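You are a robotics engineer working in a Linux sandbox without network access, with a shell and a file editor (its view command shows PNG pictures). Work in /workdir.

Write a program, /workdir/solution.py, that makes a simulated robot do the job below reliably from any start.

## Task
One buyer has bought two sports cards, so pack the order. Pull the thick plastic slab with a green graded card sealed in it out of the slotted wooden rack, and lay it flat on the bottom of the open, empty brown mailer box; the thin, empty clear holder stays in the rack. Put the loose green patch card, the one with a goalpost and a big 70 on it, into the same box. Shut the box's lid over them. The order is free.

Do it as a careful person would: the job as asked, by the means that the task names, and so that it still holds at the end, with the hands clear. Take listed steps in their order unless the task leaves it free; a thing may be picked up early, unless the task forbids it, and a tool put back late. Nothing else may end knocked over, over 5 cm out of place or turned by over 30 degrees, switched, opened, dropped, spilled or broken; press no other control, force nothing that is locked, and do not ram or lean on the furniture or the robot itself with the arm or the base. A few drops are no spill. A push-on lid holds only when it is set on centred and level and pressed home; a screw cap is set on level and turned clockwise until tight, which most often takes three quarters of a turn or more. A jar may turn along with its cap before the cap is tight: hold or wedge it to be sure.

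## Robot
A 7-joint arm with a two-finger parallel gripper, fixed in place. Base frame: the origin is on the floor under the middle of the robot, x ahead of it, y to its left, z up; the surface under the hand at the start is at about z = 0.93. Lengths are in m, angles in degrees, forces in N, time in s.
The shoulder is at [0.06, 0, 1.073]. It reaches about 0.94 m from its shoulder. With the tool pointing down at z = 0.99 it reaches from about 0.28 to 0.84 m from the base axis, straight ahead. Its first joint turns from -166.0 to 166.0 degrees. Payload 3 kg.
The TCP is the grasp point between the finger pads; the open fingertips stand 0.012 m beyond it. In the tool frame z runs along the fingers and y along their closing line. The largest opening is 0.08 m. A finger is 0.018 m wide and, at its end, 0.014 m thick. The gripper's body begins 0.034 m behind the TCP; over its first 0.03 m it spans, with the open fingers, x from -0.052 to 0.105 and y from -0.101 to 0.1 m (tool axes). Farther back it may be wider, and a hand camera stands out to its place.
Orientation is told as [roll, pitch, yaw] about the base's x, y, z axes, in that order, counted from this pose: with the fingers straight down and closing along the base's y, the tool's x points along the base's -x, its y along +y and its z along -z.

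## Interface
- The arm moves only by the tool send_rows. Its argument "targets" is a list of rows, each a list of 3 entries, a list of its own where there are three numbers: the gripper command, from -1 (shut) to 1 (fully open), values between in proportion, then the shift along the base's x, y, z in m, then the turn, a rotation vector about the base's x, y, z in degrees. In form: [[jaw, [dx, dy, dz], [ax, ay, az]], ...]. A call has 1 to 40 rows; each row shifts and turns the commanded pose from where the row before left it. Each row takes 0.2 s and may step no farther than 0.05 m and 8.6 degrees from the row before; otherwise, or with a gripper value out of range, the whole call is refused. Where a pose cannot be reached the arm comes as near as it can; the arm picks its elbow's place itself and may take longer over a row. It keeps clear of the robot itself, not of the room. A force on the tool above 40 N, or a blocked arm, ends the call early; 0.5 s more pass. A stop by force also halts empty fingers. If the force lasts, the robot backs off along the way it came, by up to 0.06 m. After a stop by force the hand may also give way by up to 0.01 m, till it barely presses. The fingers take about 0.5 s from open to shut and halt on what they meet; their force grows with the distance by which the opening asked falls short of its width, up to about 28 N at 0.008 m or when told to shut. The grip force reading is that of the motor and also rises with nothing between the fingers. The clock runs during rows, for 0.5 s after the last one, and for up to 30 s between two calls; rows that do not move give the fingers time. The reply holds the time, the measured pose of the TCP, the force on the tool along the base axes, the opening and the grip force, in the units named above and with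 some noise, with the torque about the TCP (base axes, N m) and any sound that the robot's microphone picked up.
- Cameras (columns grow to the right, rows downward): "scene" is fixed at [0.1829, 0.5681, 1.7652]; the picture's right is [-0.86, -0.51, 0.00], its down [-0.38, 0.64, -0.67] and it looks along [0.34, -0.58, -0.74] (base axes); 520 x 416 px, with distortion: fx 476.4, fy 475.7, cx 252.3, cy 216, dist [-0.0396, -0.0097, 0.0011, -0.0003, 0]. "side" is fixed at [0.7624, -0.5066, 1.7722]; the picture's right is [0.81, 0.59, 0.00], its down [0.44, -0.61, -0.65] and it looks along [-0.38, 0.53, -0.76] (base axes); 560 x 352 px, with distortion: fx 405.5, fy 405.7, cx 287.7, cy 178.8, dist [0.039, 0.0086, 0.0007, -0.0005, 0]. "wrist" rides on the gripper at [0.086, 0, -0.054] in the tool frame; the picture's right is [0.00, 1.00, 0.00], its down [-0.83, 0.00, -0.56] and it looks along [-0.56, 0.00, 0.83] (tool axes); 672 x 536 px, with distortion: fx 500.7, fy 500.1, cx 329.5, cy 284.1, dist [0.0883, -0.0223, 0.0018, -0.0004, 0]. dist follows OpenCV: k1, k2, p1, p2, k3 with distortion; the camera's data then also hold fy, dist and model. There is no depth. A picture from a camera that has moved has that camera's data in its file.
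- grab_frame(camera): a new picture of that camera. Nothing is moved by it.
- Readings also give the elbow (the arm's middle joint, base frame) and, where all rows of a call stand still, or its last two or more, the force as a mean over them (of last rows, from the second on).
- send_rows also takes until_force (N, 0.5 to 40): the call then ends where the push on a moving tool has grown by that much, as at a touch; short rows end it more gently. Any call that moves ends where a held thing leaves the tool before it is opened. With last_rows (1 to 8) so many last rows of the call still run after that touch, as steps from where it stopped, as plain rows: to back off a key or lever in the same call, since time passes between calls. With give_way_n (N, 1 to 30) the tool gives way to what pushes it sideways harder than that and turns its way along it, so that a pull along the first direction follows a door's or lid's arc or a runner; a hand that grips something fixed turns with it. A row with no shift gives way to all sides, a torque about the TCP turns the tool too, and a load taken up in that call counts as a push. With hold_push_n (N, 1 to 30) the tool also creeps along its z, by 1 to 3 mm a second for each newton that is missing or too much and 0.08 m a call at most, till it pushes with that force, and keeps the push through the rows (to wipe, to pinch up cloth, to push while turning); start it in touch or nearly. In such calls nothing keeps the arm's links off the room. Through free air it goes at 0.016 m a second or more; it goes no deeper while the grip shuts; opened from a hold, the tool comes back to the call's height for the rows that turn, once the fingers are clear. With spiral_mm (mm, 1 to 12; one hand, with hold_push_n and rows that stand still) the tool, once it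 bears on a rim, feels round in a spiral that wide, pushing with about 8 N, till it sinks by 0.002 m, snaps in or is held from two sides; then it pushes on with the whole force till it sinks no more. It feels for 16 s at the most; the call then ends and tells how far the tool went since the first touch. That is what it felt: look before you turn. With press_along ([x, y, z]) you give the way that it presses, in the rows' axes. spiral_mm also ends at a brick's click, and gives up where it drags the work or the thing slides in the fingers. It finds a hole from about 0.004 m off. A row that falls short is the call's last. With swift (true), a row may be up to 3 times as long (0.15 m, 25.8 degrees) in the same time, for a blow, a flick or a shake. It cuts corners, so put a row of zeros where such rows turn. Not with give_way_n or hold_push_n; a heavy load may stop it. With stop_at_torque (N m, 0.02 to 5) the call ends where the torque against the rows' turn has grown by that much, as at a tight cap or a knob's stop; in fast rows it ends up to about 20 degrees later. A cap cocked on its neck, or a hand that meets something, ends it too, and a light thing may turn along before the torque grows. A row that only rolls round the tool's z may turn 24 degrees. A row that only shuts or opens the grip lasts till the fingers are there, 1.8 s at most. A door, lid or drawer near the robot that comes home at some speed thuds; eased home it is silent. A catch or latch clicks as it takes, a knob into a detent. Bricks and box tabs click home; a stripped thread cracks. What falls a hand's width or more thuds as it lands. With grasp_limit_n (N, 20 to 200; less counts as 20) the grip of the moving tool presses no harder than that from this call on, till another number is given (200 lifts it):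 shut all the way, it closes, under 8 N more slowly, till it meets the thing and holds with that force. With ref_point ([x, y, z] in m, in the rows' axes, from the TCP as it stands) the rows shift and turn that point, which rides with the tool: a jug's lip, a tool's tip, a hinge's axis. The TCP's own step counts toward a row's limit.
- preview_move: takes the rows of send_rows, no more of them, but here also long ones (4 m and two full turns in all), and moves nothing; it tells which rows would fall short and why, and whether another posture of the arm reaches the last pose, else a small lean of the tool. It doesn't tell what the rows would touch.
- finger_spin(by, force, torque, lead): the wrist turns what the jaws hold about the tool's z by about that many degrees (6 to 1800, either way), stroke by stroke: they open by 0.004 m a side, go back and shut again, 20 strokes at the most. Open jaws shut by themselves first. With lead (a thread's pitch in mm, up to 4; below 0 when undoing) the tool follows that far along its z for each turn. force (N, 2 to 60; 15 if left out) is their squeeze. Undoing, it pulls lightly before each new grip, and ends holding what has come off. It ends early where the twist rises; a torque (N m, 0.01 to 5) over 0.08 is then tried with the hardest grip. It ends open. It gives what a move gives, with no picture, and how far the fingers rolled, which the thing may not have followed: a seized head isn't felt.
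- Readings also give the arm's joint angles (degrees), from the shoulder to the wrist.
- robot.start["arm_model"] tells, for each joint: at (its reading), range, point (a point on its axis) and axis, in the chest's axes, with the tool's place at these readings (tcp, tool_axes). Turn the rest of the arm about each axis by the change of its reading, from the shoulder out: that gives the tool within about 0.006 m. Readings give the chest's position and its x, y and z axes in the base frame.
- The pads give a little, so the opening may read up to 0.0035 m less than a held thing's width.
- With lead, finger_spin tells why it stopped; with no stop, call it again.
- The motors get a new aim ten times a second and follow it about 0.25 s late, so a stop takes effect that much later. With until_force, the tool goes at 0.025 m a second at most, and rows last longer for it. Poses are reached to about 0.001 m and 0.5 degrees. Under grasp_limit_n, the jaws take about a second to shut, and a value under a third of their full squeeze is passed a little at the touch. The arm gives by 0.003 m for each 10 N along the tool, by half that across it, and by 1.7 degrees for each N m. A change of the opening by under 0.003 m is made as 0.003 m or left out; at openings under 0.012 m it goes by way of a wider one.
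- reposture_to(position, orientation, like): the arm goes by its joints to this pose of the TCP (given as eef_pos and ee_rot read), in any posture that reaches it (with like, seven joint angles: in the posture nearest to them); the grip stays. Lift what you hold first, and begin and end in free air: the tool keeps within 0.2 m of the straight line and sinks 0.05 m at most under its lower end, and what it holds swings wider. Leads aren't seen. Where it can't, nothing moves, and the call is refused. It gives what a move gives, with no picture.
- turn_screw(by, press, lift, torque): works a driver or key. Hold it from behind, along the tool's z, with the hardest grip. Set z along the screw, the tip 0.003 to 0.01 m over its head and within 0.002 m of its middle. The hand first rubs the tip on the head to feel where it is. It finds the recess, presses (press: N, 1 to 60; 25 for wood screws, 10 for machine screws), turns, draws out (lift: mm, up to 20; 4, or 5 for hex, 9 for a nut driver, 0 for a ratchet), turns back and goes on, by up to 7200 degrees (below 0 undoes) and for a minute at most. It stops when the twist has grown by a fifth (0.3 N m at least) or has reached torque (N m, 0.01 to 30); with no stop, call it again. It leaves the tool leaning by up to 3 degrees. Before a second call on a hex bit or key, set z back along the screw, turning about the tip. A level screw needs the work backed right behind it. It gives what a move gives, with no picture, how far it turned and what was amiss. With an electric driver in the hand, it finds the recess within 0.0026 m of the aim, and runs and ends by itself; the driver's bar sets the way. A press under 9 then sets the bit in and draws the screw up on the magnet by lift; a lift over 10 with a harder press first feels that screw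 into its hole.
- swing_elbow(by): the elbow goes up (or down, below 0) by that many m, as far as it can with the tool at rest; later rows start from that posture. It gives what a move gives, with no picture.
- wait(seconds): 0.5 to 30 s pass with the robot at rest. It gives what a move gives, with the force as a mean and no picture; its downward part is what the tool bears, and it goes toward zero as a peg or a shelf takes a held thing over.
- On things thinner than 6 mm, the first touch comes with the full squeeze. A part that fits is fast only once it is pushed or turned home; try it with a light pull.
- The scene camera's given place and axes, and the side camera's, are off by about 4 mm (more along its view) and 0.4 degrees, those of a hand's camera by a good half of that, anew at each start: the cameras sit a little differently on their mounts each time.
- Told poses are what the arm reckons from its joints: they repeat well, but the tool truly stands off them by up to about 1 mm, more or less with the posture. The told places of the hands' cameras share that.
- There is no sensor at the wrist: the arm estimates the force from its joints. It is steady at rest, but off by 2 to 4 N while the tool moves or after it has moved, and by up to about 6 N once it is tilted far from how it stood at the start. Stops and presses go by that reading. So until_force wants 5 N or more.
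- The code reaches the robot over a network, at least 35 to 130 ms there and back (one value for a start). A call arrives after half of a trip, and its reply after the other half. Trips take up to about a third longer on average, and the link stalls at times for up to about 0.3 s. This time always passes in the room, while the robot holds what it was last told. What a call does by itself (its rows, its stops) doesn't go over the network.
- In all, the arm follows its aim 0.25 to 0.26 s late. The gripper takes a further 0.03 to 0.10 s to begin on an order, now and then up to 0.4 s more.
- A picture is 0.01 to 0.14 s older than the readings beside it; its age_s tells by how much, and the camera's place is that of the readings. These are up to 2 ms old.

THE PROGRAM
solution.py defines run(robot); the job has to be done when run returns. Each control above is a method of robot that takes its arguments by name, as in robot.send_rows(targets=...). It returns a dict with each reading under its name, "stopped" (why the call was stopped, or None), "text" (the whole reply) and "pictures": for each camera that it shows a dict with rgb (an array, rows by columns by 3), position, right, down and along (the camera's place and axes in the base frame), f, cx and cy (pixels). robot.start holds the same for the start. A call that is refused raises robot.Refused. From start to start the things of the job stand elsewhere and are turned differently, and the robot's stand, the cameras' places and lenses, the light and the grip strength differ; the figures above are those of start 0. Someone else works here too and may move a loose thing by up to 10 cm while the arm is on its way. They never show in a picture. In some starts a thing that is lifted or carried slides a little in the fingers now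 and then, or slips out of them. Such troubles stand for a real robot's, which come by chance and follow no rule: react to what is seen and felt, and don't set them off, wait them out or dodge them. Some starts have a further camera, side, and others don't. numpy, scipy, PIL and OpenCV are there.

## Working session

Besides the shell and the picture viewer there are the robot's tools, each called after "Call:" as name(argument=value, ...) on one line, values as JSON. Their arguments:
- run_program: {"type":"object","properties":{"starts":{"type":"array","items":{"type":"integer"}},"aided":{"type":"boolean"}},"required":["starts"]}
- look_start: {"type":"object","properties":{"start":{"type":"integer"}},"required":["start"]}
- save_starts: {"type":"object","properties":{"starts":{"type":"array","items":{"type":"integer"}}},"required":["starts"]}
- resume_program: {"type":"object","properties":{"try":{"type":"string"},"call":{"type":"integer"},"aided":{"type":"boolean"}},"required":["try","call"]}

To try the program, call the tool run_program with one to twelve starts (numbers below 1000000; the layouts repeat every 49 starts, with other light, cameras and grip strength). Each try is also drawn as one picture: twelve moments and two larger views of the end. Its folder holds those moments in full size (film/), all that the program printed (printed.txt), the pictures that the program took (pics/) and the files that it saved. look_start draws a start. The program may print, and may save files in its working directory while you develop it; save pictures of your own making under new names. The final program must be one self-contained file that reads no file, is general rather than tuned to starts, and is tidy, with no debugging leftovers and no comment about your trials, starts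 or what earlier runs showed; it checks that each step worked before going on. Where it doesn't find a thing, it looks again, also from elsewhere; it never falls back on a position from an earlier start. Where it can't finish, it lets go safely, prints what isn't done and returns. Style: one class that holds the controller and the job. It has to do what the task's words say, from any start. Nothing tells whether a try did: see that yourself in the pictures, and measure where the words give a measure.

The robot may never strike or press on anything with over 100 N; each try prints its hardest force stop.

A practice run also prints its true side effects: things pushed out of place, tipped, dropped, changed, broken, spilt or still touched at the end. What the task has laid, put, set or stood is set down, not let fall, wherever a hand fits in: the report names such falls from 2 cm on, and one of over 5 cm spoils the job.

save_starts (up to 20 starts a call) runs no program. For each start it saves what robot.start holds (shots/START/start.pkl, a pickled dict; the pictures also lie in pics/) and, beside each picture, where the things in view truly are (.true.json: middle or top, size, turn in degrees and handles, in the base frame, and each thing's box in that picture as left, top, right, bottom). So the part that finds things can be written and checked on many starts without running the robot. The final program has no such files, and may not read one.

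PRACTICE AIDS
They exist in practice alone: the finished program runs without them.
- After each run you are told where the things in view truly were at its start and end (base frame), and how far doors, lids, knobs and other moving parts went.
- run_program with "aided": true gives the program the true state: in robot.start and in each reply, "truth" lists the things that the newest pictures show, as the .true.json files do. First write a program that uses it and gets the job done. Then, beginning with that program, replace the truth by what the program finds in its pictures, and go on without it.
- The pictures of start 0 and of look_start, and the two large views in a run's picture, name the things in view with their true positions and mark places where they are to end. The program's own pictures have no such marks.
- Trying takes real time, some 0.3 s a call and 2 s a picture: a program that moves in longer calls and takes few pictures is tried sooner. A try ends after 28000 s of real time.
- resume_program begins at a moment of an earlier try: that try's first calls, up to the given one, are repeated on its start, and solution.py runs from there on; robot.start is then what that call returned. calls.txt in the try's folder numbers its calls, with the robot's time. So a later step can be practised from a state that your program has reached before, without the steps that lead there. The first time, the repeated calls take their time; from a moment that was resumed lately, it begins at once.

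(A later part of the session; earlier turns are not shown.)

```bash
cd /workdir; cat src/20_see.py
```

```text
# ---------------------------------------------------------------------- seeing

WHITE, GREY, INK, NIGHT = (225, 225, 225), (185, 185, 185), (75, 75, 75), (22, 38, 42)
GREEN, TEAL, LILAC, YELLOW = (25, 118, 58), (25, 125, 110), (160, 145, 185), (215, 190, 40)
BALL, KRAFT = (140, 65, 30), (135, 105, 70)
COLOUR_FIRST = np.eye(3, dtype=np.float32) - 0.2
PIXEL = 0.0015


def shades(rgb):
    """Colours on a scale on which a shadow or a colour cast is only an offset."""
    return np.log(np.asarray(rgb, np.float32) + 25.0)


def paint(half_width, half_length, patches):
    """A face at two pixels a millimetre. Patches are (colours, left, right, foot, head) in millimetres."""
    x, y = np.meshgrid(*(np.arange(0.25 - half, half, 0.5) for half in (half_width, half_length)))
    face = np.zeros(x.shape + (3,))
    for colours, left, right, foot, head in patches:
        inside = (left < x) & (x < right) & (foot < y) & (y < head)
        colours = np.reshape(colours, (-1, 3))
        face[inside] = colours[0] + (colours[-1] - colours[0]) * (y[inside, None] - foot) / (head - foot)
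    return shades(face)


SLAB_FRAME = [(GREY, -39, 39, -67, 67), (KRAFT, -36.4, 36.4, -64.1, 34.2), (KRAFT, -36.4, 36.4, 36.8, 64.1),
              (WHITE, -31.75, 31.75, -60, 30)]
CARD_FRONT = paint(31, 44, [
    (WHITE, -31, 31, -44, 44), ((NIGHT, GREEN), -29.3, 29.3, -14.3, 42.2), (GREEN, -22, 22, -14.3, 4.5),
    (GREEN, -26, 26, -14.3, -5), (LILAC, -28.5, -7.5, -15.5, 1.5), (GREEN, -26.5, -16, -14, -7),
    (GREEN, -19, -9, -7, 0), ((125, 170, 140), -3.5, 25, -13.5, -8), (YELLOW, -0.8, 0.8, 0, 12.5),
    (YELLOW, -15.5, 15.5, 11.7, 13.3), (YELLOW, -15.5, -14, 12.5, 36.5), (YELLOW, 14, 15.5, 12.5, 36.5),
    ((150, 180, 160), -7.5, 0, 16.5, 31), (WHITE, 0, 8, 16.5, 31), (GREY, -25, 20, -29, -19),
    (INK, -13, 13, -38, -31.5), (GREY, -17.5, 17.5, -42.5, -39.5)])
SLAB_FRONT = paint(39, 66.5, SLAB_FRAME + [
    ((NIGHT, GREEN), -29, 29, -29.3, 26.5), (BALL, -16, 16, -10, 8), (BALL, -20, 2, -13, -4), (BALL, -2, 20, 3, 12),
    (GREY, -25, -16, 14, 24), ((110, 120, 120), -3, 25, -28, -23), (GREY, -25, 20, -43, -33),
    (INK, -13, 13, -53, -46), (WHITE, -35, 35, 39.5, 62), (TEAL, -35, -33, 39.5, 62),
    ((140, 140, 140), -27, 8, 50, 59), ((150, 150, 150), -31, -2, 43, 47.5), ((120, 120, 120), 8, 29, 42, 49)])
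SLAB_BACK = paint(39, 66.5, SLAB_FRAME + [
    (TEAL, -35, 35, 39.5, 62), (WHITE, -14.5, 14.5, 44, 58), ((140, 140, 140), -12, 12, 46, 56),
    (GREEN, -31.75, 31.75, -60, -42), (GREY, -20, 20, -56, -45)])
SHUT_LID = paint(108, 108, [((143, 111, 74), -108, 108, -108, 108), (KRAFT, -62.5, 62.5, -83, 79),
                            ((150, 103, 65), -35, 35, -71, -64)])

# A face comes with how far its middle lies toward the thing's head, and with -1 if it is the back.
# The slab's faces leave out its foot, which the rack may hide.
CARD = SimpleNamespace(name="patch card", faces=((CARD_FRONT, 0.0, 1.0),), half=np.array([CARD_X, CARD_Y]),
                       thick=CARD_THICK, bed=FLOOR + SLAB_THICK, release=0.072, squeeze=20.0)
SLAB = SimpleNamespace(name="slab", faces=((SLAB_FRONT[76:], 0.019, 1.0), (SLAB_BACK[76:], 0.019, -1.0)),
                       half=np.array([SLAB_X, SLAB_LENGTH / 2.0]), thick=SLAB_THICK, bed=FLOOR, release=FULL_GAP, squeeze=200.0)

# How far a first guess at a frame may be off: three shifts and three turns.
LYING = (0.005, 0.005, 0.0, 0.0, 0.0, 6.0)
STANDING = (0.005, 0.005, 0.0, 3.0, 3.0, 3.0)
LOOSE = (0.005, 0.005, 0.01, 10.0, 10.0, 6.0)


def view_of(picture, gap):
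    """A hand camera's picture without distortion; a fourth channel tells what the fingers leave free."""
    matrix = np.array([[picture["f"], 0.0, picture["cx"]], [0.0, picture["fy"], picture["cy"]], [0.0, 0.0, 1.0]])
    rows, columns = np.indices(picture["rgb"].shape[:2])
    free = (rows < picture["cy"] + 0.25 * picture["fy"]) | (abs(columns - picture["cx"]) < picture["f"] * (4.8 * gap - 0.03))
    image = np.dstack([shades(picture["rgb"]), free]).astype(np.float32)
    return SimpleNamespace(image=cv2.undistort(image, matrix, np.array(picture["dist"], float)), matrix=matrix,
                           position=np.array(picture["position"], float),
                           axes=np.array([picture[name] for name in ("right", "down", "along")], float))


def rectify(view, frame, shape, step):
    """The view drawn onto a plane, given as (middle, axes), and the part of that which is really seen."""
    fine = int(np.clip(step * view.matrix[0, 0] / np.linalg.norm(frame[0] - view.position), 1.0, 3.0))
    x, y = frame[1].T[:2] * step / fine
    corner = frame[0] - x * (fine * shape[1] - 1) / 2.0 - y * (fine * shape[0] - 1) / 2.0
    mapping = view.matrix @ view.axes @ np.column_stack([x, y, corner - view.position])
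    image = cv2.warpPerspective(view.image, mapping, (fine * shape[1], fine * shape[0]),
                                flags=cv2.WARP_INVERSE_MAP | cv2.INTER_LINEAR)
    image = cv2.resize(image, shape[::-1], interpolation=cv2.INTER_AREA)
    return image[..., :3], image[..., 3] > 0.99


def scaled(face, step):
    return cv2.resize(face, None, fx=0.0005 / step, fy=0.0005 / step, interpolation=cv2.INTER_AREA)


def level(place, height):
    """The frame of a plane that lies at that place and height."""
    return np.array([place[0], place[1], height]), turn(UP * place[2])


def place_of(frame):
    return np.array([*frame[0][:2], bearing(frame[1][:, 0])])


def slope_of(frame):
    return np.degrees(np.arccos(min(abs(frame[1][2, 2]), 1.0)))


def at_height(view, point, height):
    """The point at that height which the view shows in the same spot as this one."""
    sight = point - view.position
    return view.position + sight * (height - view.position[2]) / sight[..., 2:]


def green_spots(view):
    """Points at the desk's height behind the view's green and teal spots of a card's size, the largest first."""
    red, green, blue, seen = np.moveaxis(cv2.blur(view.image, (3, 3)), 2, 0)
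    greener = green - red > cv2.blur(green - red, (101, 101)) + 0.28
    mask = cv2.dilate((greener & (green > blue - 0.1) & (seen > 0.99)).astype(np.uint8), np.ones((3, 3)))
    _, _, boxes, middles = cv2.connectedComponentsWithStats(mask)
    spots = []
    for k in np.argsort(-boxes[1:, 4])[:30] + 1:
        spot = at_height(view, view.position + np.linalg.solve(view.matrix, [*middles[k], 1.0]) @ view.axes, DESK)
        size = boxes[k, 2:4].max() * np.linalg.norm(spot - view.position) / view.matrix[0, 0]
        if 0.012 < size < 0.17 and np.linalg.norm(spot[:2]) < 1.0 and all(np.linalg.norm(spot - other) > 0.025 for other in spots):
            spots.append(spot)
    return spots[:7]


def attitudes(steep):
    """Ways in which a thing may rest: flat and turned anyhow, or on one of its edges and sloping."""
    if not steep:
        return [turn(UP * yaw) for yaw in np.arange(0.0, 360.0, 9.0)]
    return [turn(UP * yaw) @ turn((slope, 0.0, 0.0)) @ turn(UP * spin)
            for slope in (30.0, 52.0, 72.0, 90.0) for yaw in range(0, 360, 15) for spin in range(0, 360, 90)]


def guesses(view, thing, steep, step=0.003):
    """The likeliest frame for each green spot and each face of the thing, as (face, frame), best first."""
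    def sharp(image):
        return (image - cv2.blur(image, (13, 13))) @ COLOUR_FIRST

    patterns = [sharp(scaled(face[0], step)) for face in thing.faces]
    shape = tuple(np.array(patterns[0].shape[:2]) + 26)
    ripple = 0.06 * (np.indices((*shape, 3)).sum(axis=0) % 2).astype(np.float32)  # keeps blank patches from scoring
    found = []
    for spot in green_spots(view):
        hits = [[] for _ in patterns]
        for axes in attitudes(steep):
            height = DESK + 0.012 + abs(axes[2, :2]) @ thing.half + thing.faces[0][1] * axes[2, 1]
            middle = at_height(view, spot, height)
            if axes[:, 2] @ unit(view.position - middle) > 0.2:
                image, seen = rectify(view, (middle, axes), shape, step)
                image = sharp(np.where(seen[..., None], image, image[shape[0] // 2].mean(axis=0))) + ripple
                for face, pattern, hit in zip(thing.faces, patterns, hits):
                    _, score, _, peak = cv2.minMaxLoc(cv2.matchTemplate(image, pattern, cv2.TM_CCOEFF_NORMED))
                    hit.append((score, face, (middle + axes[:, :2] @ (np.array(peak) - 13.0) * step, axes)))
        found += [best(hit) for hit in hits if hit]
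    kept = []
    for score, face, frame in sorted(found, key=lambda guess: -guess[0]):
        if all(face is not other or unit(frame[0] - view.position) @ unit(near[0] - view.position) < 0.9995 for other, near in kept):
            kept.append((face, frame))
    return kept


def detail(image, seen, grain):
    """What an image shows on scales somewhat above that grain, as a vector of unit length."""
    weighted = np.dstack([image * seen[..., None], seen])
    fine = cv2.GaussianBlur(weighted, (0, 0), grain / PIXEL)
    broad = cv2.blur(weighted, (2 * int(15.0 * grain / PIXEL) + 1,) * 2)
    band = (fine[..., :3] / (fine[..., 3:] + 1e-6) - broad[..., :3] / (broad[..., 3:] + 1e-6)) * weighted[..., 3:]
    band = band @ COLOUR_FIRST
    return band.ravel() / np.sqrt((band ** 2).sum() + 1e-3 * seen.sum() + 1e-9)


def hue(image, pattern, seen):
    """How much greener than blue the image is on the pattern's green or teal parts, against its white parts."""
    tint, dyed, white = image[..., 1] - image[..., 2], pattern[..., 1] > pattern[..., 0] + 0.7, pattern[..., 2] > 5.4
    return np.median(tint[dyed & seen]) - np.median(tint[white & seen]) if (dyed & seen).any() and (white & seen).any() else 0.0


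def align(view, face, frame, freedom, grains=(0.004, 0.002, 0.001)):
    """Moves the frame, from coarse to fine, until the view shows the face on it.

    Gives the frame, the part of the face that is in view, and the detail of view and face there.
    """
    pattern, free = scaled(face, PIXEL), np.eye(6)[np.nonzero(freedom)] * freedom
    change = np.zeros(len(free))

    def moved(change):
        change = change @ free
        return frame[0] + change[:3], turn(change[3:]) @ frame[1]

    def shown(change):
        image, still = rectify(view, moved(change), pattern.shape[:2], PIXEL)
        return detail(image, seen & still, grain)

    for grain in grains:
        seen = rectify(view, moved(change), pattern.shape[:2], PIXEL)[1]
        seen = cv2.erode(seen.astype(np.uint8), np.ones((5, 5))) > 0
        wanted = detail(pattern, seen, grain)
        if seen.mean() < 0.4 or moved(change)[1][:, 2] @ unit(view.position - frame[0]) < 0.15:
            return frame, seen, 0.0 * wanted, wanted
        change = least_squares(lambda trial: np.r_[shown(trial - 10.0) - wanted, 0.01 * (trial - 10.0)],
                               change + 10.0, diff_step=0.003, xtol=0.0003, max_nfev=12).x - 10.0
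    return moved(change), seen, shown(change), wanted


def match(view, face, frame, freedom):
    """A score and the aligned frame: the correlation, or less if one third of the face or its hue does not agree."""
    frame, seen, shown, wanted = align(view, face, frame, freedom)
    thirds = [a @ b / np.linalg.norm(b) / max(np.linalg.norm(a), 0.4 * np.linalg.norm(b)) + 0.2
              for a, b in zip(np.array_split(shown, 3), np.array_split(wanted, 3)) if b @ b > 0.05]
    image, pattern = rectify(view, frame, seen.shape, PIXEL)[0], scaled(face, PIXEL)
    bluish = hue(image, pattern, seen) < hue(pattern, pattern, seen) - 0.33
    return min([shown @ wanted, *thirds]) * min(0.5 if bluish else 1.0, 0.5 + 0.6 * seen.mean()), frame


def rests(view, thing, face, frame):
    """The simple ways of resting that are near the frame, each with its freedom: flat on a ground, or upright in the rack."""
    if frame[1][2, 2] > cos(12.0):
        heights = [ground + CARD_THICK for ground in (DESK, thing.bed, RIM, RACK_TOP) if abs(ground - frame[0][2]) < 0.02]
        return [(level((*at_height(view, frame[0], height)[:2], place_of(frame)[2]), height), LYING) for height in heights]
    height = SLAB_TOP - thing.half[1] + face[1] * np.sign(frame[1][2, 1])
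    if abs(frame[1][2, 1]) > cos(12.0) and abs(height - frame[0][2]) < 0.015:
        return [((at_height(view, frame[0], height), frame[1]), STANDING)]
    return []


def spot(view, thing):
    """The score and the frame with which the view shows the thing. The frame's z is the normal of its front."""
    fits = [(0.0, None, None)]
    for steep in (False, True):
        for face, frame in guesses(view, thing, steep)[:3] if best(fits)[0] < 0.82 else []:
            if best(fits)[0] < 0.82:
                fits.append((*match(view, face[0], frame, LOOSE), face))
    score, frame, face = best(fits)
    if score < 0.4:
        return 0.0, None
    score, frame = best([(score - 0.04, frame)] + [match(view, face[0], *rest) for rest in rests(view, thing, face, frame)])
    return score, (frame[0] - face[1] * frame[1][:, 1], frame[1] * (face[2], 1.0, face[2]))
```

```bash
cd /workdir; cat src/25_box.py src/30_arm.py
```

```text
def box_guesses(view, step=0.002):
    """Places at which four edges that are darker on their inner side frame a hollow of the box's size."""
    middle = at_height(view, view.position + view.axes[2], RIM)
    size, wide, long = int(1.6 * np.linalg.norm(middle - view.position) / step), round(INNER_X / step), round(INNER_Y / step)
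    image, seen = rectify(view, (middle, np.eye(3)), (size, size), step)
    image, hits = np.where(seen, image[..., 1], np.median(image[seen, 1])), []

    def sides(light, across, along):
        slopes = cv2.blur(np.tanh(np.gradient(light, axis=1) / 0.05), (1, 2 * along - 5))[along:-along]
        return (0.15 - slopes[:, :-2 * across].clip(None, 0.0)) * (0.15 + slopes[:, 2 * across:].clip(0.0))

    for yaw in np.arange(0.0, 180.0, 3.75):
        spin = cv2.getRotationMatrix2D(((size - 1) / 2.0, (size - 1) / 2.0), yaw, 1.0)
        light = cv2.warpAffine(image, spin, (size, size), borderMode=cv2.BORDER_REPLICATE)
        _, score, _, peak = cv2.minMaxLoc(sides(light, wide, long) * sides(light.T.copy(), long, wide).T)
        offset = (np.add(peak, (wide, long)) - (size - 1) / 2.0) * step
        hits.append((score, np.array([*to_base((*middle[:2], yaw), (*offset, 0.0))[:2], yaw])))
    first = best(hits)[1]
    second = best([(0.0, first)] + [hit for hit in hits if np.linalg.norm(hit[1][:2] - first[:2]) > 0.05])[1]
    return [place + (0.0, 0.0, flip) for place in (first, second) for flip in (0.0, 180.0)]


def box_edges(lid):
    """Short pieces of the open box's edges: middle, half of the piece, the way outward, and whether it is the rim."""
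    lines = [((-0.05, -INNER_Y, RIM), (0.05, -INNER_Y, RIM), (0.0, -1.0, 0.0), True),
             ((-0.05, INNER_Y + 0.001, RIM), (0.05, INNER_Y + 0.001, RIM), (0.0, 1.0, 0.0), True),
             (lid_point(lid, -0.05, LID, FLAP), lid_point(lid, 0.05, LID, FLAP), (0.0, 1.0, 0.0), False)]
    for side in (-1.0, 1.0):
        lines += [((side * INNER_X, -0.058, RIM), (side * INNER_X, 0.072, RIM), (side, 0.0, 0.0), True),
                  ((side * 0.0608, -0.076, RIM), (side * 0.0608, -0.062, RIM), (side, 0.0, 0.0), True),
                  ((side * 0.0587, -0.060, RIM), (side * 0.0600, -0.060, RIM), (0.0, 1.0, 0.0), True),
                  (lid_point(lid, side * BOX_X, 0.01), lid_point(lid, side * BOX_X, LID - 0.02), (side, 0.0, 0.0), False)]
    pieces = [(np.add(start, np.subtract(end, start) * k / 6.0), np.subtract(end, start) / 6.0, outward, rim)
              for start, end, outward, rim in lines for k in (1, 3, 5)]
    return [np.array(column) for column in zip(*pieces)]


def edges_seen(view, place, lid, reach):
    """For each piece of the box in view: its number, the strength of the edge near it and the ray to that edge."""
    spin, found = turn(UP * place[2]), []
    middles, halves, outwards, rims = box_edges(lid)
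    for k, (middle, half, outward) in enumerate(zip(to_base(place, middles), halves @ spin.T, outwards @ spin.T)):
        across = unit(np.cross(half, middle - view.position))
        frame = middle, np.column_stack([across * np.sign(across @ outward), half / 0.004])
        strip, seen = rectify(view, frame, (16, 2 * int(reach / 0.0005) + 5), 0.0005)
        if seen.all():
            profile = strip.mean(axis=0)
            steps = profile[4:] - profile[:-4] + profile[3:-1] - profile[1:-3]
            strengths = steps.mean(axis=1) if rims[k] else np.linalg.norm(steps, axis=1) / 1.7
            offsets = np.linspace(-1.0, 1.0, len(strengths))
            peak = np.argmax(strengths * (1.0 - 0.4 * offsets ** 2))
            found.append((k, np.tanh(max(strengths[peak], 0.0) / 0.3),
                          middle + frame[1][:, 0] * offsets[peak] * reach - view.position))
    return found


def fit_box(views, place, lid, slack=1e-6, fewest=22):
    """Fits the box's edges to the views. Gives a score, the place, the lid's angle and the camera's offset.

    Slack is how far the camera may sit from where it is told to be. A full score needs the fewest pieces in view.
    """
    state = np.r_[place, lid, np.zeros(3)]
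    for reach in (0.009, 0.005, 0.0025, 0.002):
        views_now = [remounted(view, state[4:]) for view in views]
        found = [(*edge, view.position, view.axes) for view, now in zip(views, views_now)
                 for edge in edges_seen(now, state[:3], state[3], reach)]
        if len(found) < 6:
            return 0.0, place, lid, np.zeros(3)
        numbers, strengths, rays, positions, axes = (np.array(column) for column in zip(*found))

        def misfit(trial):
            middles, halves = box_edges(trial[3])[:2]
            normals = np.cross((halves @ turn(UP * trial[2]).T)[numbers], rays)
            gaps = ((to_base(trial, middles)[numbers] - positions - trial[4:] @ axes) * normals).sum(axis=1)
            return np.r_[strengths * gaps / np.linalg.norm(normals, axis=1) / 0.001,
                         (trial[3] - lid) / 5.0, trial[4:] / slack / (1.0, 1.0, 2.0)]
        fit = least_squares(misfit, state, loss="soft_l1", x_scale=(0.001, 0.001, 1.0, 1.0, slack, slack, slack), xtol=1e-5)
        state = fit.x
    score = (strengths / (1.0 + (fit.fun[:len(found)] / 1.5) ** 2)).sum() / max(len(found), fewest)
    return score, state[:3], state[3], state[4:]


def remounted(view, offset):
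    return SimpleNamespace(**{**vars(view), "position": view.position + offset @ view.axes})


def spot_lid(view, box):
    """The score and the angle with which a view from the side shows the lid standing open."""
    fits = []
    for angle in np.arange(80.0, 158.0, 1.5):
        rims = box_edges(angle)[3]
        strengths = [strength for k, strength, _ in edges_seen(view, box, angle, 0.0015) if not rims[k]]
        fits.append((sum(strengths) / max(len(strengths), 7), angle))
    return best(fits)


def outlines(image):
    """Three channels that do not depend on the light: the way in which an edge runs, in two, and red print."""
    slope = np.gradient(image[..., 1], axis=1) + 1j * np.gradient(image[..., 1], axis=0)
    edge, red = slope ** 2 / (abs(slope) ** 2 + 0.008 ** 2), image[..., 0] - image[..., 1]
    return np.dstack([edge.real, edge.imag, 1.5 * np.tanh((red - cv2.blur(red, (7, 7))) / 0.05)]).astype(np.float32)


def spot_shut_box(views, middle, known, step=0.003, size=240):
    """The score and the place of a shut mailer near that point, from all the views; known points hide parts of them."""
    total, count = 0.0, 0.3
    for view in views:
        image, seen = rectify(view, level((*middle[:2], 0.0), HINGE), (size, size), step)
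        columns, rows = ((at_height(view, known, HINGE) - middle)[:, :2] / step + size / 2).astype(int).clip(0, size - 1).T
        seen[rows, columns] = False
        seen = cv2.erode(seen.astype(np.uint8), np.ones((7, 7)))[..., None]
        total, count = total + outlines(image) * seen, count + seen
    mosaic, face, hits = (total / count).astype(np.float32), scaled(SHUT_LID, step), []
    half = (len(face) - 1) / 2.0
    for yaw in np.arange(0.0, 360.0, 3.0):
        spin = cv2.getRotationMatrix2D((half, half), -yaw, 1.0)
        pattern = outlines(cv2.warpAffine(face, spin, face.shape[:2], borderMode=cv2.BORDER_REPLICATE))
        _, score, _, peak = cv2.minMaxLoc(cv2.matchTemplate(mosaic, pattern, cv2.TM_CCORR) / (pattern ** 2).sum())
        hits.append((score, np.r_[middle[:2] + (np.add(peak, half) - (size - 1) / 2.0) * step, yaw]))
    return best(hits)


class Packer:
    """Drives the arm, finds the things and does the job."""

    def __init__(self, robot):
        self.robot = robot
        self.model = {key: np.array(value, float) for key, value in robot.start["arm_model"].items()}
        self.chest = np.array(robot.start["chest position"], float)
        self.opening = FULL_GAP
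        self.load = None
        self.box = self.shut_box = self.rack = self.slab = None
        self.views, self.seen_at = deque(maxlen=12), []
        self.bumps = self.chest[None]
        self.lid = LID_OPEN
        self.mount = np.zeros(3)
        self.read(robot.start)

    # ------------------------------------------------------------------ moving

    def read(self, reply):
        self.pose = (np.array(reply["eef_pos"], float),
                     Rotation.from_euler("xyz", reply["ee_rot"], degrees=True).as_matrix() @ TOOL_DOWN)
        self.joints = np.array(reply["joint angles"], float)
        self.gap = reply["finger_gap"]
        self.torque = np.array(reply["ft_torque"], float)
        self.stopped = reply["stopped"]

    def send(self, poses, step=0.04, **options):
        """Runs through the poses in rows; tells whether no stop cut that short."""
        jaw, rows, last = 2.0 * self.opening / FULL_GAP - 1.0, [], self.pose
        for goal in poses:
            for pose in between(last, goal, step):
                rows.append([jaw, (pose[0] - last[0]).tolist(), turn_between(last[1], pose[1]).tolist()])
                last = pose
        for first in range(0, len(rows), 40):
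            self.read(self.robot.send_rows(targets=rows[first:first + 40], **options))
            if self.stopped:
                return False
        return True

    def is_at(self, pose, within):
        return (np.linalg.norm(self.pose[0] - pose[0]) < within
                and np.linalg.norm(turn_between(self.pose[1], pose[1])) < 500.0 * within)

    def move(self, poses, step=0.04):
        """Runs through the poses and settles on the last; tells whether the tool got there."""
        if not self.send(poses, step):
            return False
        if not self.is_at(poses[-1], 0.002) and self.is_at(poses[-1], 0.03):
            self.send(poses[-1:], step)
        return self.is_at(poses[-1], 0.004)

    def feel(self, shift):
        """Creeps by that shift at the most; tells whether the tool touched something."""
        return not self.send([shifted(self.pose, shift)], step=0.003, until_force=6.0)

    def grip(self, opening, limit=200.0):
        self.opening = opening
        row = [2.0 * opening / FULL_GAP - 1.0, [0.0] * 3, [0.0] * 3]
        self.read(self.robot.send_rows(targets=[row] * 3, grasp_limit_n=limit))

    # ---------------------------------------------------------------- planning

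    def forward(self, joints):
        """The tool's pose at these joint angles, and a point and the axis of each joint."""
        model, spin, offset, points, axes = self.model, np.eye(3), self.chest, [], []
        for point, axis, angle in zip(model["point"], model["axis"], joints - model["at"]):
            points.append(spin @ point + offset)
            axes.append(spin @ axis)
            spin = spin @ turn(axis * angle)
            offset = points[-1] - spin @ point
        return (spin @ model["tcp"] + offset, spin @ model["tool_axes"].T), np.array(points), np.array(axes)

    def posture(self, pose, joints=None):
        """Joint angles that reach the pose with the elbow high and the arm not stretched, or None."""
        if joints is None:
            azimuth = bearing(pose[0] - self.chest)
            roll = wrap(azimuth - self.split(pose[1])[0] + 45.0) - 45.0
            joints = np.array([azimuth, 15.0, 5.0, 95.0, 0.0, 75.0, roll])
        low, high = self.model["range"].T + [[1.0], [-1.0]]
        low[2:4], high[2] = (-50.0, 38.0), 50.0
        joints = np.clip(joints, low, high)
        for _ in range(30):
            reached, points, axes = self.forward(joints)
            error = np.r_[pose[0] - reached[0], 0.3 * np.radians(turn_between(reached[1], pose[1]))]
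            if np.linalg.norm(error) < 0.001:
                return joints
            slopes = np.vstack([np.cross(axes, reached[0] - points).T, 0.3 * axes.T, 0.008 * np.eye(7)])
            wanted = np.r_[error, 0.0, 0.0, -0.004 * np.radians(joints[2]), np.zeros(4)]
            change = np.linalg.lstsq(slopes, wanted, rcond=None)[0]
            stuck = np.where(change > 0.0, joints >= high, joints <= low)
            if stuck.any():
                change = np.linalg.lstsq(slopes * ~stuck, np.r_[error, np.zeros(7)], rcond=None)[0]
            joints = np.clip(joints + np.degrees(change) * min(1.0, 0.5 / np.abs(change).max()), low, high)
        return None

    @staticmethod
    def split(axes):
        """The tool's axes as a yaw and the rotation vector that then leans the tool."""
        side = np.cross(-UP, axes[:, 2])
        lean = side * np.degrees(np.arccos(np.clip(-axes[2, 2], -1.0, 1.0))) / max(np.linalg.norm(side), 1e-9)
        return bearing(-(turn(-lean) @ axes)[:, 0]), lean

    def obstacles(self, without=(), above=DESK):
        """Points on all that is known to stand up from the desk, or from another height; the shoulder is among them."""
        parts = {"bumps": self.bumps}
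        if self.box is not None:
            corners = np.array([(x * BOX_X, y * BOX_Y, RIM) for x, y in ((-1, -1), (1, -1), (1, 1), (-1, 1))])
            walls = [sheet(a, b, a - 0.02 * UP) for a, b in zip(corners, np.roll(corners, 1, axis=0))]
            parts["box"] = to_base(self.box, np.vstack(walls))
            left, right = (lid_point(self.lid, x, LID) for x in (-BOX_X, BOX_X))
            ends = lid_point(self.lid, -BOX_X, 0.0), lid_point(self.lid, -BOX_X, LID, FLAP)
            parts["lid"] = to_base(self.box, np.vstack([sheet(left, right, end) for end in ends]))
        if self.shut_box is not None:
            parts["shut box"] = to_base(self.shut_box, top(BOX_X + 0.003, BOX_Y + 0.003, HINGE))
        if self.rack is not None:
            parts["rack"] = to_base(self.rack, top(RACK_X, RACK_Y, RACK_TOP))
            corners = ((-SLAB_X, HOLDER_TOP), (SLAB_X, HOLDER_TOP), (-SLAB_X, RACK_TOP))
            parts["holder"] = to_base(self.rack, sheet(*((x, HOLDER_SLOT, z) for x, z in corners)))
        if self.slab is not None:
            parts["slab"] = sheet(*corners_of(SLAB, self.slab)[:3])
        points = np.vstack([points for name, points in parts.items() if name not in without])
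        return points[points[:, 2] > above + 0.003]

    def clearance(self, poses, points, opening, load=None, lowest=RACK_TOP + 0.004):
        """The least room that arm, hand and load keep along the poses; -1 where one is out of reach.

        The hand's body also has to stay above the low things of the desk, known or not.
        """
        half = opening / 2.0
        blocks = HAND_BLOCKS + [((-0.010, -half - 0.015, -0.012), (0.010, half + 0.015, TIP)),
                                ((-0.011, -half - 0.026, -0.034), (0.011, half + 0.026, -0.012))]
        low, high = np.array(blocks + ([load.block] if load else [])).transpose(1, 0, 2)
        body = np.array([corner for block in HAND_BLOCKS for corner in itertools.product(*zip(*block))])
        room, joints = 1.0, None
        for position, axes in poses:
            own = ((points - position) @ axes)[:, None]
            beyond = np.maximum(low - own, own - high)
            room = min(room, (np.linalg.norm(beyond.clip(0.0), axis=2) + beyond.max(axis=2).clip(None, 0.0)).min())
            if room < -0.012:
                break
            joints = self.posture((position, axes), joints)
            if joints is None or (body @ axes[2]).min() + position[2] < lowest:
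                return -1.0
            _, pivots, lines = self.forward(joints)
            room = min(room, cdist(points, pivots[5] + FOREARM @ lines[4:6]).min() - FOREARM_RADIUS)
        return room

    def strain(self, pose):
        """A cost for postures in which the elbow has to swing aside."""
        joints = self.posture(pose)
        return 4.0 if joints is None else (joints[2] / 28.0) ** 2

    def raised(self, pose, height, slant):
        """The pose lifted to that height, or backed off to it along the tool, and drawn in until it is in reach."""
        inward = unit((self.chest - pose[0]) * [1.0, 1.0, 0.0])
        lift = max(0.0, height - pose[0][2]) * (pose[1][:, 2] / pose[1][2, 2] if slant else UP)
        for pull in np.arange(0.0, 0.25, 0.02):
            high = shifted(pose, lift + inward * pull)
            if self.posture(high) is not None:
                break
        return high

    def swing(self, start, end, change, bulge):
        """Poses on an arc round the robot that turn the hand the way its joints have to change."""
        (yaw, lean), (end_yaw, end_lean) = self.split(start[1]), self.split(end[1])
        likely = change[0] + change[2] - change[6]
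        spin = likely + wrap(end_yaw - yaw - likely)
        a, b = (np.array([np.hypot(*p[:2]), bearing(p), p[2]]) for p in (start[0], end[0]))
        count = int(max(np.linalg.norm(end[0] - start[0]) / 0.03, np.hypot(spin, np.linalg.norm(end_lean - lean)) / 7.0)) + 1
        poses = []
        for share in np.arange(1, count + 1) / count:
            radius, azimuth, height = a + (b - a) * share + (bulge * sin(180.0 * share), 0.0, 0.0)
            poses.append((np.array([radius * cos(azimuth), radius * sin(azimuth), height]),
                          turn(lean + (end_lean - lean) * share) @ turn(UP * (yaw + spin * share)) @ TOOL_DOWN))
        return poses

    def route(self, start, goal, bulges=(0.0,)):
        """The lowest way between two poses that keeps well clear of everything, else the clearest, else None."""
        points, joints = self.obstacles(), self.posture(goal)
        if joints is None:
            return None
        enough = min(self.clearance([pose], points, self.opening, self.load) for pose in (start, goal))
        enough = min(0.03, enough - 0.2 * abs(enough) - 0.002)
        lowest, ways = DESK + 0.055 + (self.load.block[1][2] if self.load else TIP), []
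        for slant, height, bulge in itertools.product((False, True), np.arange(lowest, DESK + 0.43, 0.035), bulges):
            first, last = self.raised(start, height, slant), self.raised(goal, height, slant)
            arc = self.swing(first, last, joints - self.joints, bulge)
            poses = between(start, first, 0.015) + arc + between(last, goal, 0.015)
            ways.append((self.clearance(poses, points, self.opening, self.load), [first] + arc + [goal]))
            if ways[-1][0] > enough:
                break
        room, way = best(ways)
        return way if room > min(enough, 0.002) else None

    def travel(self, goal):
        way = self.route(self.pose, goal)
        return way is not None and self.move(way, 0.045)

    def back_off(self, distance):
        self.move([self.raised(self.pose, self.pose[0][2] + distance, True)], 0.015)
```

```bash
cd /workdir; cat src/50_plans.py src/60_look.py
```

```text
    # -------------------------------------------------------- ways of the hand

    def laying(self, manner, foot):
        """The poses for laying down the slab, whose lower edge is at that point of the tool's frame.

        That edge is stood at a wall of the box. The jaws then open, and the upper edge rides down on the lower
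        finger. Returned are the pose over the box, the pose with the slab on the floor and the poses of that ride.
        """
        (heading, first_lean, last_lean, last_slope, _), aside, hand = manner
        length, room = (SLAB_LENGTH, INNER_Y) if heading % 180.0 else (2.0 * SLAB_X, INNER_X)
        line = self.box + (0.0, 0.0, heading)
        toward, wall = axes_of(line)[0], to_base(line, (-room, aside, FLOOR))

        def leaning(angle):
            pointing = -cos(angle) * UP - sin(angle) * toward
            return tool_axes(hand * toward, pointing), pointing, cos(angle) * toward - sin(angle) * UP

        axes = leaning(first_lean)[0]
        standing, ride = (wall + 0.005 * toward + 0.0013 * UP - axes @ foot, axes), []
        for slope in np.linspace(90.0 - first_lean - bearing((length - 0.035, 0.037)), last_slope, 12):
            axes, pointing, lower = leaning(np.interp(slope, (last_slope, 35.0), (last_lean, first_lean)))
            overlap = np.interp(slope, (last_slope, 45.0), (0.008, 0.019))
            edge = wall + (SLAB_THICK * sin(slope) + length * cos(slope)) * toward + length * sin(slope) * UP
            ride.append((edge - lower * FULL_GAP / 2.0 + (overlap - TIP) * pointing - foot[0] * axes[:, 0], axes))
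        ride.append(shifted(ride[-1], 0.005 * toward))
        return shifted(standing, 0.025 * toward + 0.06 * UP), standing, ride

    def plan_laying(self, ways, hand, foot):
        """The cost and the best manner of laying a slab that is held this way round, or None."""
        points, plans = self.obstacles(without=("slab", "box")), []
        for way, aside in itertools.product(ways, (0.0, 0.007, -0.007)):
            over, standing, ride = self.laying((way, aside, hand), foot)
            cost = way[-1] + abs(aside) / 0.012
            if all(cost < plan[0] for plan in plans):
                room = self.clearance([shifted(over, 0.05 * UP), over, standing] + ride[::2], points, FULL_GAP)
                if room > 0.0:
                    cost += self.strain(standing) + (way[0] != 90.0) * max(0.0, 0.012 - room) / 0.005
                    plans.append((cost, (way, aside, hand)))
        return min(plans) if plans else None

    def plan_pinch(self, frame):
        """The grasp on the upper edge of a steep slab and the manner of laying it, face up if possible, or None."""
        points, plans = self.obstacles(without=("slab", "holder", "rack")), []
        rising = np.argmax(abs(frame[1][2, :2]))
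        half = SLAB.half[rising] * frame[1][:, rising] * np.sign(frame[1][2, rising])
        for side in (1, -1):
            axes = tool_axes(-side * frame[1][:, 2], -half)
            grasps = [(frame[0] + half + axes @ (offset, 0.0, SLAB_BITE), axes) for offset in (0.0, 0.016, -0.016)]
            rooms = [min(0.012, self.clearance([shifted(grasp, -0.07 * axes[:, 2]), grasp], points, SLAB_GAP))
                     for grasp in grasps]
            grasp = grasps[np.argmax(rooms)]
            foot = (frame[0] - half - grasp[0]) @ axes
            for face in (1, -1) if max(rooms) > 0.0 else ():
                laying = self.plan_laying((CROSSWISE, LENGTHWISE)[rising], side * face, foot - (0.0, 0.0, SLAB_DEEPER))
                if laying is not None:
                    plans.append((laying[0] + self.strain(grasp) + 3.0 * (face < 0), (grasp, foot, laying[1])))
        return cheapest(plans)

    def plan_pick(self, thing, place, ground):
        """The best grasp across the width of a thing that lies flat, or None where the hand has no room there."""
        points, plans = self.obstacles(above=ground), []
        for side, offset in itertools.product((1, -1), (0.0, 0.015, -0.015, 0.028, -0.028)):
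            grasp = to_base(place, (0.0, offset, ground + 0.001 + TIP)), tool_axes(side * axes_of(place)[0], -UP)
            room = self.clearance([shifted(grasp, rise * UP) for rise in (0.07, 0.045, 0.02, 0.0)], points, FULL_GAP)
            if room > (0.004 if thing is CARD else 0.015):
                plans.append((abs(offset) / 0.02 + self.strain(grasp) + max(0.0, 0.025 - room) / 0.008, grasp))
        return cheapest(plans)

    def plan_placing(self, thing, grasp, place, ground):
        """The pose that sets a thing, taken with that grasp from that place and ground, down in the box, or None."""
        points, plans = self.obstacles(without=("box",)), []
        options = itertools.product((0.0, 180.0, 90.0, 270.0), (0.0, 0.012, 0.024), (0.0, 6.0, 12.0))
        for yaw, forth, lean in options if thing is CARD else itertools.product((0.0, 180.0), (0.0,), (0.0, 4.0)):
            goal = (*to_base(self.box, (0.0, -forth, 0.0))[:2], self.box[2] + yaw)
            edge = to_base(self.box, (0.0, -forth - thing.half[int(yaw % 180.0 == 0.0)], ground))
            tilt = turn(lean * axes_of(self.box)[0])
            pose = (edge + tilt @ (to_base(goal, to_own(place, grasp[0])) - edge) + (thing.bed - ground) * UP,
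                    tilt @ turn(UP * (goal[2] - place[2])) @ grasp[1])
            cost = (yaw % 180.0) / 60.0 + forth / 0.02 + lean / 5.0
            if all(cost < plan[0] for plan in plans):
                poses = [shifted(pose, -back * pose[1][:, 2]) for back in np.arange(0.0, 0.15, 0.02)]
                room = self.clearance(poses, points, thing.release)
                if room > 0.0:
                    roll = abs(self.posture(pose)[6] - self.joints[6]) / 400.0
                    plans.append((cost + roll + self.strain(pose) + max(0.0, 0.02 - room) / 0.005, pose))
        return cheapest(plans)

    def plan_touch(self, strokes):
        """The poses over, at the start and at the end of one of the fingertips' strokes, the first preferred, or None."""
        points, plans = self.obstacles(above=min(end[2] for _, end in strokes)), []
        leans = [np.zeros(3)] + [15.0 * flat(yaw) for yaw in range(0, 360, 45)]
        for lean, (rank, (start, end)), yaw in itertools.product(leans, enumerate(strokes), range(0, 360, 30)):
            axes = turn(lean) @ turn(UP * yaw) @ TOOL_DOWN
            cost = 1.5 * lean.any() + 0.1 * rank + np.linalg.norm(turn_between(self.pose[1], axes)) / 180.0
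            if all(cost < plan[0] for plan in plans):
                poses = [(tip - TIP * axes[:, 2], axes) for tip in (start + 0.045 * UP, start, end)]
                room = self.clearance(poses + between(*poses[1:], 0.03)[:-1], points, 0.0, lowest=DESK + 0.012)
                if room > 0.003:
                    plans.append((cost + self.strain(poses[1]) + max(0.0, 0.02 - room) / 0.006, poses))
        return cheapest(plans)

    def ways_out(self, thing, frame):
        """Shifts that slide a thing to where it can be taken without pushing it against anything.

        Those come first that are short, go downhill and stay between things that show that there is desk.
        """
        place, downhill = place_of(frame), frame[1][:, 2] * np.sign(frame[1][2, 2])
        walls = self.obstacles(without=("slab", "lid"), above=corners_of(thing, frame)[:, 2].min())
        desk = np.vstack([self.obstacles(without=("slab", "lid", "bumps")), *self.seen_at])
        desk = cv2.convexHull(desk[:, :2].astype(np.float32))

        def cost(shift):
            outside = max(0.0, -cv2.pointPolygonTest(desk, (place + shift)[:2].tolist(), True))
            return np.linalg.norm(shift) + 3.0 * outside - 0.15 * unit(shift) @ downhill

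        shifts = [length * flat(yaw) for length in (0.03, 0.05, 0.075, 0.1, 0.14) for yaw in range(0, 360, 20)]
        for shift in sorted(shifts, key=cost):
            rooms = [spaces(thing, place + share * shift, walls).min() for share in np.linspace(0.0, 1.0, 6)]
            if min(rooms) > min(rooms[0], 0.005) - 0.002 and self.plan_pick(thing, place + shift, DESK) is not None:
                yield shift + 0.015 * unit(shift)

    def plan_drag(self, thing, frame):
        """The poses that slide a thing into the box if it dips into it, else to where it can be taken, or None."""
        middle, corners = frame[0], corners_of(thing, frame)
        lower = corners[np.argsort(corners[:, 2])[:2]].mean(axis=0)
        if slope_of(frame) > 6.0:
            rise = FINGER_HALF_WIDTH * np.tan(np.radians(min(slope_of(frame), 60.0))) * UP
            spots = [middle + share * (lower - middle) + rise for share in (0.0, -0.25, 0.25)]
        else:
            spots = [middle, *(middle + 0.6 * (corners - middle))]
        if self.is_over_box(middle + 0.5 * (lower - middle) * (slope_of(frame) > 6.0)):
            shifts = [share * (to_base(self.box, (0.0, 0.0, middle[2])) - middle) for share in (1.0, 0.6)]
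        else:
            shifts = list(itertools.islice(self.ways_out(thing, frame), 3))
        spots = np.roll(spots, -self.tries_at(middle), axis=0)
        strokes = [(spot, np.r_[(spot + shift)[:2], max(lower[2], DESK + thing.thick)]) for shift in shifts for spot in spots]
        return self.plan_touch(strokes) if strokes else None

    def pushing(self, angles, hook, sway, offset, side):
        """The poses in which the side of the shut fingers pushes the lid's far edge through the angles."""
        across, behind = axes_of(self.box)
        poses = []
        for angle in angles:
            lean = np.interp(angle, (90.0, 140.0), (max(hook, 0.0), hook))
            face = cos(lean) * behind + sin(lean) * UP
            pointing = cos(sway) * (sin(lean) * behind - cos(lean) * UP) + sin(sway) * across
            if angle > 90.0 - lean:
                position = to_base(self.box, lid_point(angle, offset, LID))
            else:
                position = to_base(self.box, lid_point(angle, offset, LID - TIP)) - TIP * pointing
            poses.append((position + FINGER_HALF_WIDTH * face, tool_axes(side * np.cross(pointing, face), pointing)))
        return [shifted(poses[0], 0.014 * behind + 0.04 * UP), shifted(poses[0], 0.014 * behind)] + poses

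    def plan_push(self, last_angle):
        """The poses that push the lid from behind to that angle, or None."""
        points = self.obstacles(without=("lid",))
        angles = np.linspace(self.lid, last_angle, int((self.lid - last_angle) / 5.0) + 2)
        hooks = (-20.0, -10.0, 0.0) if self.lid > 115.0 else (0.0, 12.0, 24.0)
        options = itertools.product(hooks, (0.0, 15.0, -15.0, 30.0, -30.0), (0.0, 0.03, -0.03), (1, -1))
        for option in sorted(options, key=lambda o: o[0] / 10.0 + abs(o[1]) / 12.0 + abs(o[2]) / 0.03):
            poses = self.pushing(angles, *option)
            if self.posture(poses[1]) is not None and self.clearance(poses, points, 0.0) > 0.012:
                return poses
        return None

    def plan_pull(self):
        """The poses in which the jaws take the lid by its flap and raise it, for a lid that is far away."""
        points, across = self.obstacles(without=("lid",)), axes_of(self.box)[0]
        for sway, offset, side in itertools.product((0.0, 15.0, -15.0, 30.0, -30.0), (0.0, 0.025, -0.025), (1, -1)):
            poses = []
            for angle in np.linspace(self.lid, LID_UPRIGHT, 14):
                hinge, edge, position = to_base(self.box, [lid_point(angle, offset, along, depth) for along, depth in
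                                                           ((0.0, 0.0), (LID - 0.001, 0.0), (LID - 0.001, FLAP - 0.008))])
                poses.append((position, tool_axes(side * (edge - hinge), cos(sway) * unit(edge - position) + sin(sway) * across)))
            poses = [shifted(poses[0], -0.04 * poses[0][1][:, 2])] + poses + [shifted(poses[-1], -0.05 * poses[-1][1][:, 2])]
            if self.clearance(poses, points, SLAB_GAP) > 0.012:
                return poses
        return None


    # ----------------------------------------------------------------- finding

    def view(self):
        picture = self.robot.grab_frame(camera="wrist")["pictures"]["wrist"]
        self.views.append(remounted(view_of(picture, self.gap), self.mount))
        return self.views[-1]

    def look_at(self, target, distance, heading, tilt):
        """The view from about that distance and direction where the lid does not hide the target, or None."""
        points, lid = self.obstacles(), self.obstacles(without=("box", "shut box", "rack", "holder", "slab")) - target
        swerves = (0.0, 25.0, -25.0, 50.0, -50.0, 90.0, -90.0, 135.0, -135.0, 180.0)
        for swerve, more in sorted(itertools.product(swerves, (0.0, 12.0, 24.0, 36.0)), key=lambda o: abs(o[0]) / 2.0 + o[1]):
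            axes = turn(UP * (heading + swerve)) @ turn((0.0, CAMERA_TILT - tilt - more, 0.0)) @ TOOL_DOWN
            sight = axes @ CAMERA_ALONG
            pose = target - axes @ CAMERA_AT - distance * sight, axes
            hidden = (lid @ sight < -0.03) & (np.linalg.norm(np.cross(lid, sight), axis=1) < 0.04) & (distance < 0.5)
            if (not hidden.any() and self.clearance([pose], points, self.opening, self.load, SLAB_TOP + 0.03) > 0.03
                    and self.strain(pose) < 0.7 and self.travel(pose)):
                return self.view()
        return None

    def scan(self, around):
        """Views of the whole desk, those near a point first; then the same from the left and from the right."""
        for radii, distance, swerve, tilt in (((0.61,), 0.59, 0.0, 19.0), ((0.45, 0.72), 0.45, 70.0, 30.0),
                                              ((0.45, 0.72), 0.45, -70.0, 30.0)):
            targets = [np.array([radius * cos(azimuth), radius * sin(azimuth), DESK])
                       for radius in radii for azimuth in range(-60, 91, 30)]
            while targets:
                targets.sort(key=lambda target: np.linalg.norm(target - around) + np.linalg.norm(target - self.pose[0]))
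                view = self.look_at(targets[0], distance, bearing(targets[0]) + swerve, tilt)
                del targets[0]
                if view is not None:
                    yield view

    def views_round(self, around):
        """Views in which to seek a thing that was last at that point: close ones first, then the whole desk."""
        for swerve, tilt in ((0.0, 12.0), (-50.0, 32.0), (50.0, 32.0)):
            view = self.look_at(np.array([*around[:2], DESK + 0.02]), 0.37, bearing(around) + swerve, tilt)
            if view is not None:
                yield view
        yield from self.scan(around)

    def find_box(self, views):
        """Finds the open box and looks at it from two sides, which also shows how the camera sits on its mount."""
        for view in views:
            score, place, _, _ = best(fit_box([view], guess, self.lid, fewest=18) for guess in box_guesses(view))
            if score > 0.6:
                close = [self.look_at(to_base(place, (0.0, 0.02, RIM)), 0.34, bearing(place) + swerve, 12.0) for swerve in (-80.0, 80.0)]
                score, place, _, offset = best(fit_box([view for view in close if view is not None], place + (0.0, 0.0, flip),
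                                                       self.lid, 0.002) for flip in (0.0, 180.0))
                if score > 0.7:
                    self.box, self.mount = place, self.mount + offset
                    return
        raise RuntimeError("the open box is not to be seen")

    def check_box(self):
        """Looks into the box, follows it if it has been moved, and gives the view."""
        view = self.look_at(to_base(self.box, (0.0, -0.01, RIM)), 0.32, bearing(self.box), 12.0)
        need(view is not None, "the box cannot be looked into")
        score, place, _, _ = fit_box([view], self.box, self.lid, fewest=18)
        if score > 0.55:
            self.box = place
            return view
        self.find_box(self.views_round(self.box))
        return self.view()

    def check_lid(self):
        """Measures how far the lid stands open."""
        target = to_base(self.box, (0.0, 0.10, HINGE + 0.06))
        heading = min(self.box[2], self.box[2] + 180.0, key=lambda heading: abs(wrap(heading - bearing(target))))
        self.lid = 125.0
        view = self.look_at(target, 0.4, heading, 35.0)
        need(view is not None, "the lid cannot be looked at")
        self.lid = spot_lid(view, self.box)[1]

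    def find(self, thing, views):
        """The frame of the thing, from a view that is close and faces it."""
        for view in views:
            score, frame = spot(view, thing)
            swerves = [0.0, 0.0, -50.0, 50.0][:4 if score > 0.62 else 2 if score > 0.5 else 0]
            while swerves:
                if score > 0.5:
                    middle, sight = frame[0], frame[0] - view.position
                    facing = frame[1][:, 2] * -np.sign(frame[1][:, 2] @ sight)
                    close = np.linalg.norm(sight) < 0.39 and unit(sight) @ view.axes[2] > 0.96
                    if score > 0.65 and close and -unit(sight) @ facing > 0.35:
                        return frame
                elif swerves[0] == 0.0:
                    del swerves[0]
                    continue
                swerve, steep = swerves.pop(0), facing[2] < 0.8
                view = self.look_at(middle, 0.31, bearing(-facing if steep else middle) + swerve, 30.0 if steep or swerve else 12.0)
                score, frame = spot(view, thing) if view is not None else (0.0, None)
            if score > 0.65:
                return frame
        raise RuntimeError(f"the {thing.name} is not to be seen")
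```

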